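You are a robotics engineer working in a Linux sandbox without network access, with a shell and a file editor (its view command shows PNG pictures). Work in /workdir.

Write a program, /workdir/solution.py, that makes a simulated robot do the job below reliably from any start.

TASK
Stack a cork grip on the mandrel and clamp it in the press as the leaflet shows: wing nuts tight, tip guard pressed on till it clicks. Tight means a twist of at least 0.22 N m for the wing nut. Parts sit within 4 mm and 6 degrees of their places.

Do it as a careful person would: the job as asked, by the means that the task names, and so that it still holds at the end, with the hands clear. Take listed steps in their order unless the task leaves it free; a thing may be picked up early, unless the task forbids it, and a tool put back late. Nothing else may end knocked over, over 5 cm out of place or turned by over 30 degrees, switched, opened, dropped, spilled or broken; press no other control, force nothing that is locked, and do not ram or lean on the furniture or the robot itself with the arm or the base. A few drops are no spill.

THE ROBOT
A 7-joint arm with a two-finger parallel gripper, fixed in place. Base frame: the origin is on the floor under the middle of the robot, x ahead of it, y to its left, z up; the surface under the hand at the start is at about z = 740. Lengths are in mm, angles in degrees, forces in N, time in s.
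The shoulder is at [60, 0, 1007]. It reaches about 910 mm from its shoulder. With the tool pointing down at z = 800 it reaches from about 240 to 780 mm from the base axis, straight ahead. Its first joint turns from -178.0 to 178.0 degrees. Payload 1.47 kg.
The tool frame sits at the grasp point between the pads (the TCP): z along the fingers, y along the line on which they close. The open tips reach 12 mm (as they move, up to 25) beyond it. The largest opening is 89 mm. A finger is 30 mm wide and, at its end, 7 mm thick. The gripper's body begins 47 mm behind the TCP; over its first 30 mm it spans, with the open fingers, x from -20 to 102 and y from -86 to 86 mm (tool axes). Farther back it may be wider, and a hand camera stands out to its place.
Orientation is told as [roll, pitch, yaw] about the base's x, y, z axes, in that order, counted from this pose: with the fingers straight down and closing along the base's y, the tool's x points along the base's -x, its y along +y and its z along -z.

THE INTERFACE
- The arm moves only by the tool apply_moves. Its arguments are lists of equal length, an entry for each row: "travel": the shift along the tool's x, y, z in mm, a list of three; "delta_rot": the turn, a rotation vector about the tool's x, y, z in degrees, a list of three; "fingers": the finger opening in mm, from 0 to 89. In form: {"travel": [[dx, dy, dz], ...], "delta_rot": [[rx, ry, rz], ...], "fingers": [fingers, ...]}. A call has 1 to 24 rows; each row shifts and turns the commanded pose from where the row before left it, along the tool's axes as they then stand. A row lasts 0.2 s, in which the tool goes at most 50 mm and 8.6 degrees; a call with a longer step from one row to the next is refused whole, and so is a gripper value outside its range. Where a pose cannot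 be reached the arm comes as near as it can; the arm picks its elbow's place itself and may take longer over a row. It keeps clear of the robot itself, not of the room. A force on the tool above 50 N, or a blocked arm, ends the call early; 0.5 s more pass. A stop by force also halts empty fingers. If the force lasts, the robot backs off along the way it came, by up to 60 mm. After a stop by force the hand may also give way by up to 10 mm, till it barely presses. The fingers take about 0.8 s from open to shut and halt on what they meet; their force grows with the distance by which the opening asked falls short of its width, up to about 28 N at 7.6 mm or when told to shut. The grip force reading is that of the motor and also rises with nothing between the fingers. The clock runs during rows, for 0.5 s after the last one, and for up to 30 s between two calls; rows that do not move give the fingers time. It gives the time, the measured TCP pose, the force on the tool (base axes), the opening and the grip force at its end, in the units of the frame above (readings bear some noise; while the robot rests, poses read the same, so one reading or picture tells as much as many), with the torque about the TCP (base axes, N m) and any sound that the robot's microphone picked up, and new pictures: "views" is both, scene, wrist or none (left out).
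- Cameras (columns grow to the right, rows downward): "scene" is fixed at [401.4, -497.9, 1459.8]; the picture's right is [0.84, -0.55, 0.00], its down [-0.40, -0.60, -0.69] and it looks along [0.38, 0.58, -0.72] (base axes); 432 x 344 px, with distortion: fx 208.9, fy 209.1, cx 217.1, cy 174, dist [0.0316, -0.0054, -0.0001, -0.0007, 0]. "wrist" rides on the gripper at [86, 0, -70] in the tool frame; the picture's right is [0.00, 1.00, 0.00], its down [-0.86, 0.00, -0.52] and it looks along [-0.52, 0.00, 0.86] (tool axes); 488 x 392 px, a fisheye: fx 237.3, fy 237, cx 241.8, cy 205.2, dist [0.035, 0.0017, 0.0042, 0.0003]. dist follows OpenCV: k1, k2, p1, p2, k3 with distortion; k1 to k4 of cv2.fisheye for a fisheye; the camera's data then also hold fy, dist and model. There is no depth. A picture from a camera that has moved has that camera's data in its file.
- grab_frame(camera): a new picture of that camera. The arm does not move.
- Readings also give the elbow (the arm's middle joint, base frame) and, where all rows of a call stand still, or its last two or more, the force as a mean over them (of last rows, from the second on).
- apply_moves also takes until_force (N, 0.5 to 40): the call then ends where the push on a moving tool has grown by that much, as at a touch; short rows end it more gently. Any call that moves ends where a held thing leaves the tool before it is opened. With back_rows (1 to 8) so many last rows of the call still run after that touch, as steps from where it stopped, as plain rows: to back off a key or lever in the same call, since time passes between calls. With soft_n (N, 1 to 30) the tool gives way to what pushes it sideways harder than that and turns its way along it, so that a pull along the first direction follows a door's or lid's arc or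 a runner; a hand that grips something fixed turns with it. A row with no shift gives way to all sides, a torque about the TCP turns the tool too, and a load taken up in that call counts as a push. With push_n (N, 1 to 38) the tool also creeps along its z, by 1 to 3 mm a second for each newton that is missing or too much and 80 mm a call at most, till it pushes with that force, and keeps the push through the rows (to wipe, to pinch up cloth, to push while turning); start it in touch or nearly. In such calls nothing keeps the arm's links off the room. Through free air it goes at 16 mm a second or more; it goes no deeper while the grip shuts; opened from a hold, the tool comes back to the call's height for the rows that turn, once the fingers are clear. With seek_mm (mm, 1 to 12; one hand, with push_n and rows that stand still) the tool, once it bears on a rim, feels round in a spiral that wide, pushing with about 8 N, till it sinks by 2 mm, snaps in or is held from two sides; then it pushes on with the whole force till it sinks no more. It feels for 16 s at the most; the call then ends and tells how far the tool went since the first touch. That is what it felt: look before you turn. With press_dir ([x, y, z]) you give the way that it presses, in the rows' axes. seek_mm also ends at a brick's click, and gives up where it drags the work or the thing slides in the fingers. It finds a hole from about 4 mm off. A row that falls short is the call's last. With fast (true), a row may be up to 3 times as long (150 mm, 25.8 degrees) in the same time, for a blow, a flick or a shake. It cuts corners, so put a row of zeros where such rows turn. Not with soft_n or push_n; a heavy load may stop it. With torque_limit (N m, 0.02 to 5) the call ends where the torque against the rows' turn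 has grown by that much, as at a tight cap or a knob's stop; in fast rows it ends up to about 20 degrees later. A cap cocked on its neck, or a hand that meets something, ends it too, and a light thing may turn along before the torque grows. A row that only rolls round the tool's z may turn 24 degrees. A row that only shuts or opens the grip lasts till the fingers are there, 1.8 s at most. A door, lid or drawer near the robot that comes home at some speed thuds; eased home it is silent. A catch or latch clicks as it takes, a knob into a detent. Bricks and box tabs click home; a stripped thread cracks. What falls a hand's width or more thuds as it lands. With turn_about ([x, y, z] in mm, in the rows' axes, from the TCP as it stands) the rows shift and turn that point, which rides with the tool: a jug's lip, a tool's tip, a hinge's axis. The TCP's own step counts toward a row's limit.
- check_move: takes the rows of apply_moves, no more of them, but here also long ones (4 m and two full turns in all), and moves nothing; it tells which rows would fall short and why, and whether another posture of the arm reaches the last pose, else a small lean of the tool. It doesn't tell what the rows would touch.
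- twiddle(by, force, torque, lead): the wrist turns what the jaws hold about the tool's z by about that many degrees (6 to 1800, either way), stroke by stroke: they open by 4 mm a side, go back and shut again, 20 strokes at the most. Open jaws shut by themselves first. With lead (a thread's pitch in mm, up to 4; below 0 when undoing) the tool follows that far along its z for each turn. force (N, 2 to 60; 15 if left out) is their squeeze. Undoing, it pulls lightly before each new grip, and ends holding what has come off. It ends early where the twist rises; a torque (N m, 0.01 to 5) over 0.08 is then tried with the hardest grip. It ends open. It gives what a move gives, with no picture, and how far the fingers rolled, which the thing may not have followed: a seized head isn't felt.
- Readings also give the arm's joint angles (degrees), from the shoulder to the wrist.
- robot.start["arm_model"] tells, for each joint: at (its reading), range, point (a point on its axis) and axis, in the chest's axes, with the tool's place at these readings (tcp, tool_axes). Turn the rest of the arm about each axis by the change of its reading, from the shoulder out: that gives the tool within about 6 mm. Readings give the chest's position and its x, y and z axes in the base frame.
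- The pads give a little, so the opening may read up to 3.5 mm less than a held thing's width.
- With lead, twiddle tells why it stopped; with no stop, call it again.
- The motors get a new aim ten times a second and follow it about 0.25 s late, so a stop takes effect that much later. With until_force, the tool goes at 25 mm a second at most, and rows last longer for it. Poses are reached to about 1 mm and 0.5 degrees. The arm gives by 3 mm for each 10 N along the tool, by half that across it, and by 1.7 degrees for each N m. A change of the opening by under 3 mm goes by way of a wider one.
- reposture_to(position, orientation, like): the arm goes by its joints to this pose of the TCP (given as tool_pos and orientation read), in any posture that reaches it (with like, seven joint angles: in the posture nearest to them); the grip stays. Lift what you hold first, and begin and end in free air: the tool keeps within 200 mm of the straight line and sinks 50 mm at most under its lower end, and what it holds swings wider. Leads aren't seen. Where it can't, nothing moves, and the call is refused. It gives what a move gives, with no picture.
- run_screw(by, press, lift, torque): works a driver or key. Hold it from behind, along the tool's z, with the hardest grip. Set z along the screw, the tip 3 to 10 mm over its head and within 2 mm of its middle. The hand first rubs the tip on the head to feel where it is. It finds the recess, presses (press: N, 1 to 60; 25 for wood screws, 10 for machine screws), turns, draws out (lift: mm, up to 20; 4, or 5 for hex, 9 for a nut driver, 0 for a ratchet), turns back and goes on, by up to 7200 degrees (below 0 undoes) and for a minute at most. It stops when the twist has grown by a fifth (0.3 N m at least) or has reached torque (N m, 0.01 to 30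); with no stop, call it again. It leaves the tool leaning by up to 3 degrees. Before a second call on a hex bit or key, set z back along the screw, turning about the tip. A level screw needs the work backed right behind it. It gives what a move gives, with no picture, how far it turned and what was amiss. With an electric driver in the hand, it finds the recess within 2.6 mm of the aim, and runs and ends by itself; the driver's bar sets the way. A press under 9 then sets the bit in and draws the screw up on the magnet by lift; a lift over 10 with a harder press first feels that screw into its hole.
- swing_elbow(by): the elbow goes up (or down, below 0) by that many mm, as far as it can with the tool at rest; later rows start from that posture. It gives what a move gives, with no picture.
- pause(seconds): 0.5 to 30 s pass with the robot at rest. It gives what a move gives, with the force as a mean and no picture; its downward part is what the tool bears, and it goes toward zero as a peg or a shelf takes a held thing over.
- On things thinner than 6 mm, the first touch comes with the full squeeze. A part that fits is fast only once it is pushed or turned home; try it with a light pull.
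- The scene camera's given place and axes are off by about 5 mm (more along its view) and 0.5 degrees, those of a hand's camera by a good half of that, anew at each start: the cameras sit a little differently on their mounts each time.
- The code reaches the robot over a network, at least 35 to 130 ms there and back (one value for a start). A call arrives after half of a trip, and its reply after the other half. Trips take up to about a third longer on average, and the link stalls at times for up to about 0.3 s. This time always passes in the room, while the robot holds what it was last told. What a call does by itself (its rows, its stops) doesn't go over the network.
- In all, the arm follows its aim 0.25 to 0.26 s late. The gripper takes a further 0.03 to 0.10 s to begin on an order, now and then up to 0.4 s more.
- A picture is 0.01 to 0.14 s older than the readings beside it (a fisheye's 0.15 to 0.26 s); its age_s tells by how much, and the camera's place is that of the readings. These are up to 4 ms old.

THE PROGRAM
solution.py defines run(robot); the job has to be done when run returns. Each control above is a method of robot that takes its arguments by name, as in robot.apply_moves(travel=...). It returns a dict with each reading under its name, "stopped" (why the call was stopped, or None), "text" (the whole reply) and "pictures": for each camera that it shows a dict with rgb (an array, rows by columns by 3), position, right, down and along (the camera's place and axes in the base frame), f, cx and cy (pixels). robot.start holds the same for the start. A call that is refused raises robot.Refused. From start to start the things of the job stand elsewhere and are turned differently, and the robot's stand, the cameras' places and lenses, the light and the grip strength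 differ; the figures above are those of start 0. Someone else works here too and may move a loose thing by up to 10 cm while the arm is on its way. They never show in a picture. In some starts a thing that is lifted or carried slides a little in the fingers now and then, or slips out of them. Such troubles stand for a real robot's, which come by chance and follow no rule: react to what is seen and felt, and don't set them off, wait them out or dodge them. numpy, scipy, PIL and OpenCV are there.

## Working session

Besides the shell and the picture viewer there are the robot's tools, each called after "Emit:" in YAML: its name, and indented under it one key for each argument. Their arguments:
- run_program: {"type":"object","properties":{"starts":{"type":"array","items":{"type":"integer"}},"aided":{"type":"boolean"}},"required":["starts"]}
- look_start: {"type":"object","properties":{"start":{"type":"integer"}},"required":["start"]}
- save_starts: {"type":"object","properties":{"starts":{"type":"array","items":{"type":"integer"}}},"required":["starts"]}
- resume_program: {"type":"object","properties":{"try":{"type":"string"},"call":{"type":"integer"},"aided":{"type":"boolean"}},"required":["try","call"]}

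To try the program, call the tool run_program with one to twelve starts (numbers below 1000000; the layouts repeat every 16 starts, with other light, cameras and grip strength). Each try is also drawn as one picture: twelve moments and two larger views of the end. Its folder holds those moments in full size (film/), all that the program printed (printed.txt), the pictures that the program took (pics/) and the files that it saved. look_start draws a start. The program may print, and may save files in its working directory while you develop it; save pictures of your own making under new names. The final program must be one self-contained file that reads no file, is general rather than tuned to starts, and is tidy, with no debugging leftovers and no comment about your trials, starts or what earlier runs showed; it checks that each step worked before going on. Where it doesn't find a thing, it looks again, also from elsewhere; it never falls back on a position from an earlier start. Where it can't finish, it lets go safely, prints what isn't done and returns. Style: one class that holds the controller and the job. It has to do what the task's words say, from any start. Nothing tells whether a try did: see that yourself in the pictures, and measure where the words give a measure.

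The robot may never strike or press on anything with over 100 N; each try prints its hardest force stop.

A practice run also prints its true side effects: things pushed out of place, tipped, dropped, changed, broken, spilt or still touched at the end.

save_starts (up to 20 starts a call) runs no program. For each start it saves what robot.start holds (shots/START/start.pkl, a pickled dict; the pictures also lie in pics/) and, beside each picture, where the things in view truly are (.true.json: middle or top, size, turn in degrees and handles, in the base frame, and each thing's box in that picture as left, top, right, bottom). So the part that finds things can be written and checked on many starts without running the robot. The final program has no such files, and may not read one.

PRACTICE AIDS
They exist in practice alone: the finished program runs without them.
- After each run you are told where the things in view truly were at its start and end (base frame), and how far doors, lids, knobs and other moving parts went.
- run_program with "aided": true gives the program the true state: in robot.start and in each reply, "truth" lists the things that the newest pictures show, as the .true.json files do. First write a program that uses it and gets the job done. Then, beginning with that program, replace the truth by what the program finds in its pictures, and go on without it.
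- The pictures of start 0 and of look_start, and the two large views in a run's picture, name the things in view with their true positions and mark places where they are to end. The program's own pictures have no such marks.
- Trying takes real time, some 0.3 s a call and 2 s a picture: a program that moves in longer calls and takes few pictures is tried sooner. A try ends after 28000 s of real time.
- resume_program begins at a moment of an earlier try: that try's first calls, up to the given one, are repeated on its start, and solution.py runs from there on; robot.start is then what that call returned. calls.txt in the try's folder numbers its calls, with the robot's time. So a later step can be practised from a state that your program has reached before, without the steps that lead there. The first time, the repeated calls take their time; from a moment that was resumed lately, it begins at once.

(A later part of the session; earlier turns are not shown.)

```bash
cd /workdir && sed -n 290,570p src/d_job.py; cat src/e_debug.py
```

```text
            if foot[2] < mouth[2] - sink:
                return True
            belief *= 1 - 0.9 * np.exp(-norm(mouth[:2] + spots - foot[:2]) ** 4)
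            heights.append(foot[2])
        self.note_height(max(heights), mouth[2])
        self.move(lifted(self.aim, 14))
        return False

    # ---- the steps

    def find_parts(self):
        for _ in range(3):
            self.survey()
            if not any(map(self.missing, ORDER[1:])):
                break
        self.nuts = [Record(place=self.on_press(POST_TOP, x), yaw=0.0) for x in (POST_SPACING, -POST_SPACING)]

    def fetch_awkward_parts(self):
        """Bring forward the parts that the growing stack would bar the arm from."""
        for part in list(self.parts):
            last = max(index for index, kind in enumerate(ORDER) if kind == part.kind)
            later = plan_grasp(part, np.vstack([self.others, surface(self.fixed["holder"]),
                                                assembly(self.fixed["press"], last)]))
            if not later or later.cost > 30:
                now = plan_grasp(part, self.obstacles(but=part))
                if now and (not later or later.cost > now.cost + 30):
                    self.take(now)
                    self.put_down()

    def stand_mandrel(self):
        holder = self.fixed["holder"].place
        pose = np.r_[holder[:2], MANDREL_TOP - 10, bearing(holder), 20, 0]
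        pose[:3] -= 8 * hand_axes(pose)[:, 2]
        self.travel(lifted(pose, 60), opening=40)
        if self.move(pose, step=5, until_force=5):
            raise RuntimeError("the fingers met the mandrel's top")
        self.move(pose)
        if abs(self.fingers(0) - WIDTH["mandrel"]) > 2.5:
            self.fingers(40)
            raise RuntimeError("the mandrel is not in its holder")
        self.hold("mandrel", holder + 5 * UP, WIDTH["mandrel"])
        self.move_mandrel(holder, self.on_press(BASE_TOP))

    def move_mandrel(self, start, mouth):
        """Carry the mandrel low over the mat, pass between the posts, and stand it in the hole at `mouth`."""
        heading, out, middle = self.aim[3], level(self.press_heading()), self.on_press(TABLE)
        beside = middle + 50 * out * np.sign((self.fixed["holder"].place - middle) @ out)
        self.move(lifted(self.aim, max(TABLE + 35 - self.foot()[2], 1)), step=8)
        self.move(*[self.carrying(np.r_[point[:2], TABLE + 55], heading) for point in (start, beside, mouth)], step=30)
        for tries in (4, 6, 9, 12):
            view = self.look(self.carrying(mouth + 10 * UP + 11 * level(heading + 90), heading))
            foot = find_foot(view, self.foot(), self.pose[3])
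            if foot is not None and norm(foot - self.foot()) > 2:
                self.held.offset = (foot - view.tcp) @ view.tool
            if self.feel_in(mouth, heading, 10, tries, force=2.0):
                self.move(lifted(self.aim, -20), step=1.5, until_force=5)
                self.release(34)
                return
        raise RuntimeError("the mandrel does not go into the hole")

    def mandrel_stands(self):
        views = (self.look(self.tip_pose(self.press_heading() + swing), far=True) for swing in (0, 35))
        return any(find_tip(view, self.on_press(MANDREL_TOP)) is not None for view in views)

    def thread_on_tip(self, heading, sink):
        """Bring the held part over the mandrel and feel it on."""
        middle = self.on_press(MANDREL_TOP)
        self.travel(aloft(self.tip_pose(heading)))
        for tries, swing in ((3, 0), (5, 15), (8, -15), (12, 0)):
            if self.held.kind == "bar":
                # The bar hides the tip, but by now the rings hold the mandrel upright.
                self.check_hold(self.tip_pose(heading))
                tip = middle
            else:
                tip = find_tip(self.check_hold(self.tip_pose(heading + swing)), middle)
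            if tip is not None and self.feel_in(tip, heading, sink, tries):
                return
        raise RuntimeError(f"the {self.held.kind} part does not go on the mandrel")

    def add_ring(self):
        self.pick(ORDER[self.placed])
        heading = self.press_heading()
        self.thread_on_tip(heading, 9)
        self.move(self.carrying(self.on_press(max(self.stack_top() + 1, MANDREL_TOP - 46)), heading), step=5, until_force=5)
        self.release()

    def part_sits(self):
        """Whether the ring or bar whose turn it is shows better on the stack than the face it should cover."""
        kind, seat = ORDER[self.placed], self.on_press(self.stack_top())
        axes, span = self.fixed["press"].axes, [0.7, 1.2, 1.5, 0, 0, 0]
        shape, place = ("bar", seat) if kind == "bar" else ("top", seat + HEIGHT[kind] * UP)
        return any(fit([view], shape, place, axes, span)[2] > fit([view], "top", seat, axes, span)[2]
                   for view in self.looks_at(seat))

    def add_bar(self):
        self.pick("bar")
        square = self.press_heading() + 90 * (1 if self.pose[3] > self.press_heading() else -1)
        for heading in (square, square + 1, square - 1):
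            self.thread_on_tip(heading, 7)
            if self.feel_in(self.on_press(POST_TOP), heading, 3, 10, force=4.0):
                for _ in range(3):
                    self.move(lifted(self.aim, self.stack_top() - 9 - self.foot()[2]), step=3, until_force=6)
                    if self.foot()[2] < self.stack_top() + 2:
                        break
                self.release()
                return
        raise RuntimeError("the bar does not go over the posts")

    def next_nut(self):
        return self.nuts[self.placed - ORDER.index("nut")]

    def add_nut(self, nut=None):
        """Set a nut on its post; it has found the thread when it sits lower than on the post's rim."""
        nut = nut or self.next_nut()
        self.pick("nut")
        heading, post = self.press_heading(), np.r_[nut.place[:2], POST_TOP]
        self.travel(aloft(self.carrying(post, heading)))
        for tries in (5, 8, 12):
            self.check_hold(self.carrying(post + 25 * UP, heading))
            rim = self.touch_down(post - 5 * level(heading), heading, 12)
            self.note_height(rim[2], POST_TOP)
            self.move(lifted(self.aim, 5))
            if abs(rim[2] - POST_TOP) < 2 and self.feel_in(post, heading, 1.15, tries):
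                nut.place, nut.yaw = post - 1.8 * UP, self.pose[3] + self.held.yaw
                self.release(30 if self.held.width < 20 else 8)
                return
        raise RuntimeError("the nut does not go on its post")

    def nut_sits(self, nut=None):
        nut = nut or self.next_nut()
        for view in self.looks_at(nut.place):
            _, axes, strength = fit([view], "nut", nut.place, turn(nut.yaw * UP), [1, 1, 2, 0, 0, 75])
            if strength > 0.58:
                nut.yaw = bearing(axes[:, 0])
                return True
        return False

    def grip_wings(self, nut):
        """Shut the fingers on the nut's wings with the wrist wound back; returns how far it can turn from there."""
        end = bearing(nut.place) - 85
        heading = end + 15 + (nut.yaw - end - 15) % 180
        pose = np.r_[nut.place + 35.3 * UP, heading, 0, 0]
        self.fingers(46)
        if norm((self.aim - pose)[:3]) > 5:
            self.move(lifted(self.aim, max(1, pose[2] + 25 - self.aim[2])), lifted(pose, 25), pose)
        else:
            self.spin(self.aim[3] - heading)
        if norm((self.pose - pose)[:3]) > 1 or norm((self.pose - pose)[3:]) > 1:
            self.move(pose)
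        if not 1.5 < self.fingers(0) < 13:
            raise RuntimeError("the fingers did not close on a nut's wings")
        return heading - end

    def turn_nut(self, nut, angle, step, **limits):
        """Turn the gripped nut and follow it down its thread; True if a limit ended the turn early."""
        before = self.pose[3]
        stopped = self.spin(angle, step, angle * PITCH / 360, **limits)
        nut.place, nut.yaw = nut.place - (before - self.pose[3]) * PITCH / 360 * UP, self.pose[3]
        return stopped

    def screw_down(self, nut, height):
        """Run a nut down, stroke by stroke, until it is at this height or bears on the bar."""
        for _ in range(30):
            left = (nut.place[2] - height) * 360 / PITCH
            if left < 15:
                return
            step = 22.5 if nut.place[2] > self.stack_top() + 0.5 else 9.0
            stopped = self.turn_nut(nut, min(self.grip_wings(nut), left), step, torque_limit=0.3)
            if stopped and nut.place[2] < self.stack_top() + 2.5:
                return
        raise RuntimeError("a nut binds on its post")

    def tighten(self, nut):
        """Give a nut one stroke in small steps; True once it stands against the full twist with the hand at rest."""
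        for _ in range(min(int(self.grip_wings(nut) / 14), 8)):
            self.turn_nut(nut, 14, 5.0)
            if self.reply["torque"][2] > TIGHT:
                return True
        return False

    def clamp(self):
        """Run both nuts down to the bar, then tighten them in turn, the higher one first so that the bar stays level."""
        for nut in self.nuts:
            if not self.nut_sits(nut):
                self.add_nut(nut)
        self.screw_down(self.nuts[0], self.stack_top() + 0.4)
        self.screw_down(self.nuts[1], self.stack_top() - 1.5)
        loose = self.nuts
        for _ in range(20):
            nut = max(loose, key=lambda nut: nut.place[2])
            if self.tighten(nut):
                loose = [other for other in loose if other is not nut]
            if not loose:
                self.fingers(46)
                return
        raise RuntimeError("a nut turns without getting tight")

    def add_guard(self):
        self.pick("guard")
        self.heard = ""
        self.thread_on_tip(self.press_heading(), 6)
        for force in (15, 22):
            self.move(lifted(self.aim, -14), step=1, until_force=force)
            if "snap" in self.heard:
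                break
        self.release(16)

    def guard_sits(self):
        seat = self.on_press(MANDREL_TOP - 12)
        for view in self.looks_at(seat):
            place, _, strength = fit([view], "guard", seat, np.eye(3), [0.6, 1.2, 10, 0, 0, 0])
            if strength > 0.5 and abs(place[2] - seat[2]) < 3:
                return "snap" in self.heard
        return False

    # ---- the whole job

    def attempt(self, name, action, check=None):
        """Do a step until it has worked, looking over the mat anew after each failure."""
        for count in range(7):
            try:
                if count:
                    self.let_go()
                    self.survey()
                    if check and self.missing(name) and check():
                        return
                action()
                if not check or check():
                    return
                print(f"{name}: it is not seen in its place")
            except self.troubles as trouble:
                print(f"{name}: {trouble}")
        raise RuntimeError(f"gave up at: {name}")

    def let_go(self):
        if self.held:
            self.put_down()
        self.fingers(max(self.opening, 40))
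        self.travel(aloft(self.aim))

    def get_ready(self):
        self.straighten()
        self.attempt("finding the parts", self.find_parts)
        self.attempt("fetching parts", self.fetch_awkward_parts)

    def assemble(self):
        steps = dict(mandrel=(self.stand_mandrel, self.mandrel_stands), bar=(self.add_bar, self.part_sits),
                     nut=(self.add_nut, self.nut_sits), guard=(self.add_guard, self.guard_sits))
        while self.placed < len(ORDER):
            kind = ORDER[self.placed]
            if kind == "guard":
                self.attempt("tightening", self.clamp)
                self.clamped = True
            self.attempt(kind, *steps.get(kind, (self.add_ring, self.part_sits)))
            self.placed += 1

    def withdraw(self):
        """Set down whatever is still held and take the open hand away from the work."""
        for _ in range(3):
            try:
                self.let_go()
                self.travel(READY - [150, 0, 0, 0, 0, 0], opening=89)
                return
            except self.troubles as trouble:
                print(f"withdrawing: {trouble}")

    def run(self):
        try:
            self.get_ready()
            self.assemble()
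            print("Done: the grip is stacked and clamped, and the tip guard is on.")
        except self.troubles as trouble:
            left = ORDER[self.placed:-1] + ([] if self.clamped else ["tightening"]) + ["guard"]
            print(f"Stopped ({trouble}). Not done: {', '.join(left)}.")
        self.withdraw()


def run(robot):
    CorkGripJob(robot).run()


# ======== debug wrapper (development only)
import pickle, time, sys, traceback
np.set_printoptions(precision=1, suppress=True, linewidth=200)
RESUME = None; PROBE = True
LOG = open("log.txt", "w", buffering=1); JOB = []; FITS = []; T0 = time.time()
def log(*a): print(f"{JOB[0].reply['t']:7.1f}" if JOB else "", *a, file=LOG)
NAME = {'steel mandrel': 'mandrel', 'press bar': 'bar', 'wing nut': 'nut', 'tip guard': 'guard', 'cork grip leaflet': 'leaflet'}
def true_near(kind, p):
    T = [o for o in JOB[0].reply.get('truth', []) if NAME.get(o['name'], o['name'].split()[0]) == {'tip': 'mandrel'}.get(kind, kind)]
    if not T: return None
    o = min(T, key=lambda o: norm(np.array(o['centre']) - p)); return (o['centre'], o['foot_top_z'], o['yaw'], o['tilt'])
_fit = fit
def fit(views, kind, place, axes, span, frame=np.eye(3), held=False):
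    r = _fit(views, kind, place, axes, span, frame, held); who = sys._getframe(1).f_code.co_name
    if len(views) == 1 and who not in ('sharpen', '<dictcomp>'):
        rv = Rotation.from_matrix(r[1] @ axes.T).as_rotvec(degrees=True) @ frame; tr = true_near(kind, r[0])
        log('  fit', who, kind, r[0], 'd', (r[0] - place) @ frame, rv, 's %.2f' % r[2], 'true', tr)
        FITS.append(dict(who=who, kind=kind, place=place, axes=axes, span=span, frame=frame, held=held, out=r, true=tr, placed=JOB[0].placed, mount=JOB[0].mount.copy(),
                         reply={k: v for k, v in JOB[0].reply.items() if k != 'text'}))
        pickle.dump(FITS[-1], open(f"fit{len(FITS):03d}.pkl", "wb"))
    return r
_tip = find_tip
def find_tip(view, point):
    r = _tip(view, point); log('  tip', r, 'true', true_near('tip', point))
    FITS.append(dict(who='tip', kind='tip', place=point, out=r, placed=JOB[0].placed, mount=JOB[0].mount.copy(), reply={k: v for k, v in JOB[0].reply.items() if k != 'text'}))
    pickle.dump(FITS[-1], open(f"fit{len(FITS):03d}.pkl", "wb")); return r
_foot = find_foot
def find_foot(view, point, heading):
    r = _foot(view, point, heading); log('  foot', None if r is None else r - point, 'true', true_near('mandrel', point))
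    FITS.append(dict(who='foot', kind='mandrel', place=point, out=r, placed=JOB[0].placed, mount=JOB[0].mount.copy(), reply={k: v for k, v in JOB[0].reply.items() if k != 'text'}))
    pickle.dump(FITS[-1], open(f"fit{len(FITS):03d}.pkl", "wb")); return r
CALLS = [-1]
_read = CorkGripJob.read
def read(self, reply):
    CALLS[0] += 1; _read(self, reply)
    if time.time() - T0 > 3300: raise KeyError('watchdog')
CorkGripJob.read = read
_send = CorkGripJob.send
def send(self, rows, goal, **k):
    who = [f.name for f in traceback.extract_stack()[:-1] if f.name not in ('move', 'travel', 'look', 'spin', 'fingers', 'wrapped', '<listcomp>')][-1]
    try: return _send(self, rows, goal, **k)
    finally:
        r = self.reply; extra = [str(v)[:60] for key, v in r.items() if key == 'heard' or 'reach' in key]
        log('     ', who, len(rows), self.pose, 'err', (self.pose - goal), 'F', r['force'], 'Tz', r['torque'][2], 'gap', r['finger_gap'], 'j', [round(a) for a in r['joint angles'][:3]], 'foot' if self.held else '', self.foot() if self.held else '', (r['stopped'] or '')[:70], *extra)
CorkGripJob.send = send
def trace(name):
    f = getattr(CorkGripJob, name)
    def wrapped(self, *a, **k):
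        log('>', name, *[(x.part.kind, x.pose, x.width, x.opening, round(x.room, 1)) if hasattr(x, 'part') else x for x in a if not callable(x)], 'real', round(time.time() - T0))
        if name == 'attempt': pickle.dump({k: v for k, v in self.__dict__.items() if k not in ('robot', 'reply', 'troubles')}, open(f'state_{self.placed}_{CALLS[0]}.pkl', 'wb'))
        try: r = f(self, *a, **k)
        except (RuntimeError, ValueError) as e: log('! ', name, e); raise
        if name == 'survey': log('parts', self.mount, ' '.join('%s %.0f %.0f %.2f;' % (p.kind, *p.place[:2], p.strength) for p in [*self.parts, *self.fixed.values()]))
        if r is not None: log('<', name, r)
        return r
    setattr(CorkGripJob, name, wrapped)
for _n in ('attempt', 'straighten', 'survey', 'take', 'put_down', 'feel_in', 'screw_down', 'tighten', 'let_go', 'part_sits', 'nut_sits', 'guard_sits'): trace(_n)
def run(robot):
    JOB.append(CorkGripJob(robot))
    if RESUME: JOB[0].__dict__.update(pickle.loads(RESUME)); JOB[0].get_ready = lambda: None
    JOB[0].run()
    if PROBE and JOB[0].placed == len(ORDER):
        j = JOB[0]
        for nut in j.nuts:
            j.grip_wings(nut); out = [j.reply['torque'][2]]
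            for _ in range(3): j.spin(2.5, 2.5); out.append(j.reply['torque'][2])
            print('probe', nut.place[2].round(2), out)
        j.fingers(46); j.travel(aloft(j.aim))
    pass; print('real', round(time.time() - T0))
```

Emit:
run_program:
  starts: [100,101,102,103]

```text
start 100: the program ran to its end; ended at 644 s after 373 calls; force stops 0; side effects: none; picture: runs/035_start100/film.png
truly, at the start (base frame, mm): steel mandrel middle [731.0, 198.0, 851.0], turned 90.0 degrees; black cork ring middle [737.0, 54.0, 746.0], turned 54.0 degrees; red cork ring middle [609.0, 200.0, 746.0], turned 84.0 degrees; plain cork ring middle [705.0, 390.0, 746.0], turned 18.0 degrees; plain cork ring middle [501.0, -72.0, 746.0], turned 166.0 degrees; long cork ring middle [559.0, 409.0, 753.0], turned -69.0 degrees; green cork ring middle [540.0, 213.0, 746.0], turned 66.0 degrees; long cork ring middle [830.0, 320.0, 753.0], turned 61.0 degrees; plain cork ring middle [695.0, 298.0, 746.0], turned -13.0 degrees; red cork ring middle [585.0, -374.0, 746.0], turned 138.0 degrees; black cork ring middle [709.0, -29.0, 746.0], turned -108.0 degrees; press bar middle [692.0, -193.0, 747.0], turned 100.0 degrees; wing nut middle [494.0, 20.0, 750.0], turned -98.0 degrees; wing nut middle [528.0, -129.0, 750.0], turned 69.0 degrees; tip guard middle [620.0, -147.0, 749.0], turned 85.0 degrees
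truly, at the end (base frame, mm): black cork ring middle [600.0, 30.0, 771.0], turned 31.0 degrees; plain cork ring middle [600.0, 30.0, 885.0], turned -22.0 degrees; plain cork ring middle [600.0, 30.0, 809.0], turned 165.0 degrees; long cork ring middle [600.0, 30.0, 828.0], turned -105.0 degrees; green cork ring middle [600.0, 30.0, 847.0], turned 45.0 degrees; long cork ring middle [600.0, 30.0, 866.0], turned 53.0 degrees; plain cork ring middle [600.0, 30.0, 797.0], turned -54.0 degrees; press bar middle [600.0, 29.0, 924.0], turned 90.0 degrees; wing nut middle [600.0, 90.0, 942.0], turned -87.0 degrees; wing nut middle [600.0, -30.0, 942.0], turned -14.0 degrees; tip guard middle [601.0, 29.0, 952.0], turned 100.0 degrees
Done: the grip is stacked and clamped, and the tip guard is on.

start 101: the program ran to its end; ended at 675 s after 392 calls; force stops 0; side effects: none; picture: runs/035_start101/film.png
truly, at the start (base frame, mm): steel mandrel middle [731.0, 98.0, 851.0], turned 90.0 degrees; black cork ring middle [494.0, 293.0, 746.0], turned 136.0 degrees; red cork ring middle [589.0, -390.0, 746.0], turned -65.0 degrees; plain cork ring middle [711.0, 209.0, 746.0], turned 126.0 degrees; plain cork ring middle [674.0, -176.0, 746.0], turned -110.0 degrees; long cork ring middle [638.0, 165.0, 753.0], turned 15.0 degrees; green cork ring middle [799.0, -84.0, 746.0], turned 0.0 degrees; long cork ring middle [735.0, -34.0, 753.0], turned -71.0 degrees; plain cork ring middle [499.0, 83.0, 746.0], turned -154.0 degrees; red cork ring middle [536.0, -294.0, 746.0], turned -171.0 degrees; black cork ring middle [788.0, 151.0, 746.0], turned -66.0 degrees; press bar middle [405.0, -162.0, 747.0], turned 133.0 degrees; wing nut middle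 [492.0, 17.0, 750.0], turned 110.0 degrees; wing nut middle [712.0, -117.0, 750.0], turned -58.0 degrees; tip guard middle [663.0, -114.0, 749.0], turned 137.0 degrees
truly, at the end (base frame, mm): black cork ring middle [600.0, -70.0, 771.0], turned 102.0 degrees; red cork ring middle [600.0, -70.0, 784.0], turned -34.0 degrees; plain cork ring middle [600.0, -70.0, 797.0], turned 88.0 degrees; plain cork ring middle [600.0, -70.0, 885.0], turned -103.0 degrees; long cork ring middle [600.0, -70.0, 828.0], turned 2.0 degrees; green cork ring middle [600.0, -70.0, 847.0], turned 43.0 degrees; long cork ring middle [600.0, -70.0, 866.0], turned -77.0 degrees; plain cork ring middle [600.0, -70.0, 809.0], turned -167.0 degrees; press bar middle [600.0, -71.0, 925.0], turned 90.0 degrees; wing nut middle [600.0, -130.0, 942.0], turned -12.0 degrees; wing nut middle [600.0, -10.0, 943.0], turned 136.0 degrees; tip guard middle [600.0, -70.0, 952.0], turned 176.0 degrees
Done: the grip is stacked and clamped, and the tip guard is on.

start 102: the program ran to its end; ended at 758 s after 436 calls; force stops 0; side effects: none; picture: runs/035_start102/film.png
truly, at the start (base frame, mm): steel mandrel middle [731.0, 198.0, 851.0], turned 90.0 degrees; black cork ring middle [779.0, 76.0, 746.0], turned 164.0 degrees; red cork ring middle [418.0, 28.0, 746.0], turned -140.0 degrees; plain cork ring middle [529.0, -41.0, 746.0], turned 139.0 degrees; plain cork ring middle [482.0, 19.0, 746.0], turned 24.0 degrees; long cork ring middle [328.0, 239.0, 753.0], turned 63.0 degrees; green cork ring middle [635.0, -399.0, 746.0], turned 61.0 degrees; long cork ring middle [680.0, 351.0, 753.0], turned -70.0 degrees; plain cork ring middle [418.0, 159.0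, 746.0], turned 41.0 degrees; red cork ring middle [703.0, -166.0, 746.0], turned -170.0 degrees; black cork ring middle [718.0, 106.0, 746.0], turned -94.0 degrees; press bar middle [433.0, -272.0, 747.0], turned 110.0 degrees; wing nut middle [564.0, 365.0, 750.0], turned 174.0 degrees; wing nut middle [688.0, -8.0, 750.0], turned 20.0 degrees; tip guard middle [534.0, -316.0, 749.0], turned -23.0 degrees
truly, at the end (base frame, mm): long cork ring middle [600.0, 30.0, 828.0], turned 20.0 degrees; long cork ring middle [600.0, 30.0, 866.0], turned -108.0 degrees; press bar middle [600.0, 29.0, 925.0], turned 90.0 degrees; wing nut middle [600.0, 90.0, 943.0], turned -40.0 degrees; wing nut middle [600.0, -30.0, 941.0], turned 161.0 degrees; tip guard middle [600.0, 30.0, 952.0], turned 20.0 degrees
plain: the plain left the fingers
green: the green left the fingers
Done: the grip is stacked and clamped, and the tip guard is on.

start 103: the program ran to its end; ended at 636 s after 384 calls; force stops 0; side effects: none; picture: runs/035_start103/film.png
truly, at the start (base frame, mm): steel mandrel middle [731.0, 248.0, 851.0], turned 90.0 degrees; black cork ring middle [510.0, 84.0, 746.0], turned 156.0 degrees; red cork ring middle [511.0, 158.0, 746.0], turned 82.0 degrees; plain cork ring middle [569.0, 374.0, 746.0], turned -27.0 degrees; plain cork ring middle [522.0, 13.0, 746.0], turned 166.0 degrees; long cork ring middle [661.0, 252.0, 753.0], turned -159.0 degrees; green cork ring middle [791.0, 163.0, 746.0], turned 94.0 degrees; long cork ring middle [529.0, 218.0, 753.0], turned -38.0 degrees; plain cork ring middle [694.0, 152.0, 746.0], turned 44.0 degrees; red cork ring middle [462.0, -30.0, 746.0], turned -103.0 degrees;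 black cork ring middle [723.0, -29.0, 746.0], turned 62.0 degrees; press bar middle [520.0, -181.0, 747.0], turned 89.0 degrees; wing nut middle [603.0, 287.0, 750.0], turned -139.0 degrees; wing nut middle [605.0, -70.0, 750.0], turned 157.0 degrees; tip guard middle [456.0, 127.0, 749.0], turned 141.0 degrees
truly, at the end (base frame, mm): red cork ring middle [600.0, 80.0, 784.0], turned 73.0 degrees; plain cork ring middle [600.0, 80.0, 797.0], turned -60.0 degrees; plain cork ring middle [601.0, 80.0, 885.0], turned -164.0 degrees; long cork ring middle [600.0, 80.0, 866.0], turned 179.0 degrees; green cork ring middle [600.0, 80.0, 847.0], turned 76.0 degrees; long cork ring middle [600.0, 80.0, 828.0], turned -51.0 degrees; plain cork ring middle [600.0, 80.0, 809.0], turned 39.0 degrees; black cork ring middle [600.0, 80.0, 771.0], turned 73.0 degrees; press bar middle [600.0, 79.0, 924.0], turned 90.0 degrees; wing nut middle [600.0, 140.0, 942.0], turned -102.0 degrees; wing nut middle [600.0, 20.0, 941.0], turned -25.0 degrees; tip guard middle [601.0, 80.0, 952.0], turned 126.0 degrees
Done: the grip is stacked and clamped, and the tip guard is on.
```

View /workdir/runs/035_start102/film.png

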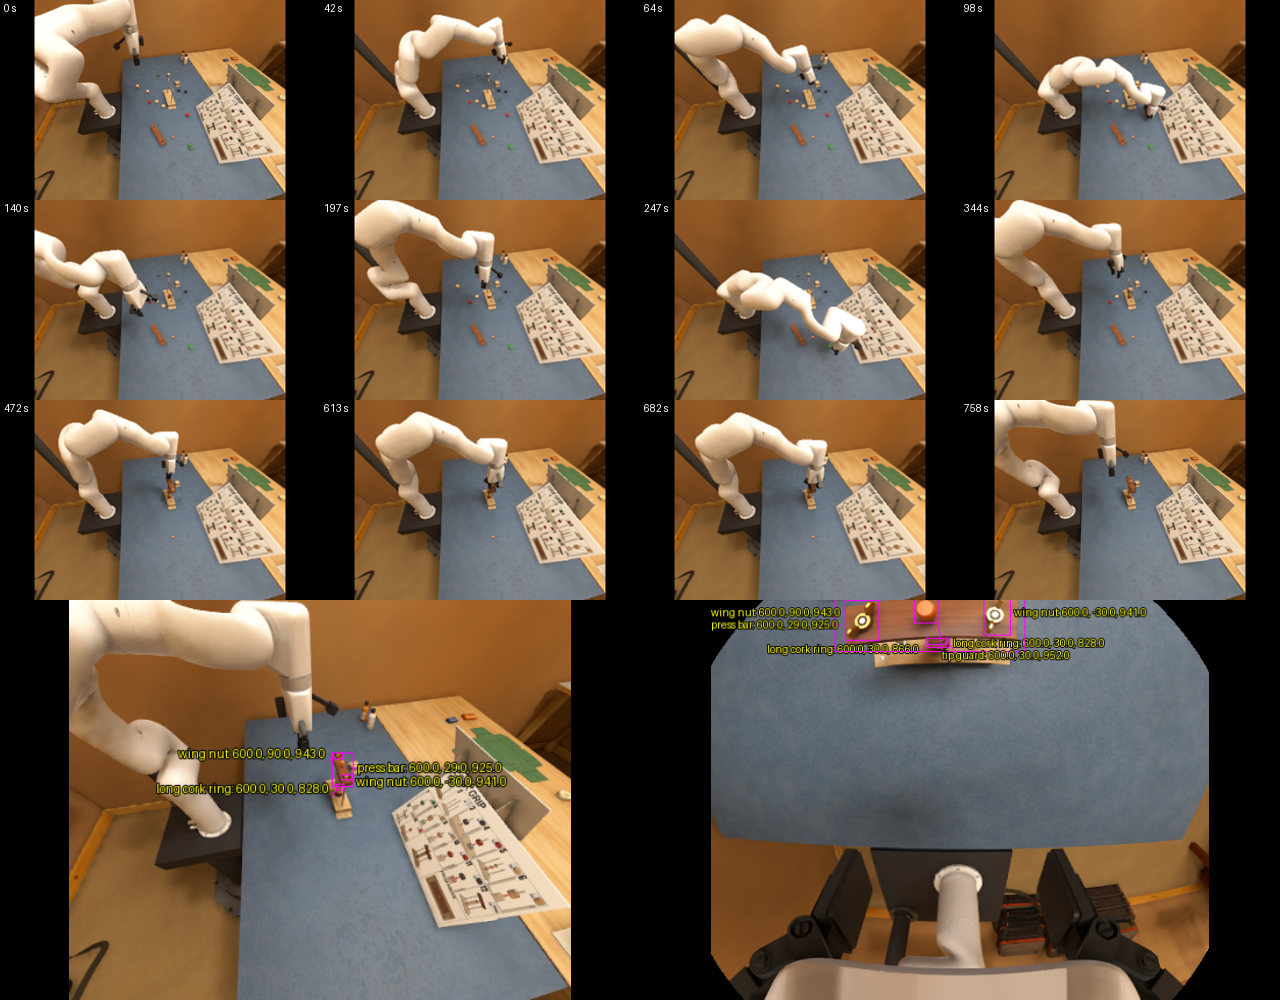

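```bash
cd /workdir && ls runs/035_start102 runs/035_start102/film; ls runs/035_start102/pics | tail -5; cat runs/035_start102/printed.txt; head -30 runs/035_start102/calls.txt; cat dev/tv.py
```

```text
runs/035_start102:
calls.txt
film
film.png
pics
printed.txt
solution.py

runs/035_start102/film:
00_0s.png
01_42s.png
02_64s.png
03_98s.png
04_140s.png
05_197s.png
06_247s.png
07_344s.png
08_472s.png
09_613s.png
10_682s.png
11_758s.png
470_wrist.png
477_wrist.json
477_wrist.png
485_wrist.json
485_wrist.png
plain: the plain left the fingers
green: the green left the fingers
Done: the grip is stacked and clamped, and the tip guard is on.
1 3.4 s reposture_to
2 5.1 s apply_moves
3 6.3 s apply_moves
4 8.7 s apply_moves
5 11.1 s apply_moves
6 13.6 s apply_moves
7 16.2 s apply_moves
8 18.6 s apply_moves
9 21.4 s apply_moves
10 25.2 s apply_moves
11 29.0 s apply_moves
12 41.9 s apply_moves
13 45.1 s apply_moves
14 45.9 s apply_moves
15 47.3 s apply_moves
16 48.6 s apply_moves
17 51.2 s apply_moves
18 52.4 s apply_moves
19 53.2 s apply_moves
20 55.4 s apply_moves
21 56.4 s apply_moves
22 57.8 s apply_moves
23 58.8 s apply_moves
24 61.6 s apply_moves
25 64.5 s apply_moves
26 65.6 s apply_moves
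27 66.6 s apply_moves
28 68.4 s apply_moves
29 70.0 s apply_moves
30 71.7 s apply_moves
import pickle,sys,time,numpy as np
np.set_printoptions(precision=2,suppress=True,linewidth=200)
exec(open('/workdir/src/a_head.py').read()+open('/workdir/src/b_vision.py').read()+open('/workdir/src/c_plan.py').read())
NAME={'steel mandrel':'mandrel','press bar':'bar','wing nut':'nut','tip guard':'guard','cork grip leaflet':'leaflet'}
def load(s):
    L=pickle.load(open(f'/workdir/data/s{s}.pkl','rb')); T={}
    for r in L:
        for o in r['truth']: T[tuple(o['centre'])]=dict(o,kind=NAME.get(o['name'],o['name'].split()[0]))
    return L,list(T.values())
def near(T,p): return min(T,key=lambda o:norm(np.array(o['centre'][:2])-p[:2]))
def draw(view,kind,place,axes,size=30,k=5,gain=1.5):
    E=outline(kind,(view.eye-place)@axes); uv=project(view,place+E[:,:3]@axes.T); m=np.round((uv.min(0)+uv.max(0))/2)
    w=cv2.getRectSubPix(np.ascontiguousarray(view.rgb[...,::-1]).astype(np.uint8),(2*size+1,2*size+1),(float(np.clip(m[0],0,487)),float(np.clip(m[1],0,391))))
    w=cv2.resize(cv2.convertScaleAbs(w,alpha=gain),None,fx=k,fy=k,interpolation=cv2.INTER_CUBIC)
    for p in (uv-m+size+.5)*k-.5: cv2.circle(w,(int(p[0]*8),int(p[1]*8)),8,(0,255,0),-1,cv2.LINE_AA,3)
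    return w
sys.path.insert(0,'/workdir/dev')
from mont import mont
```

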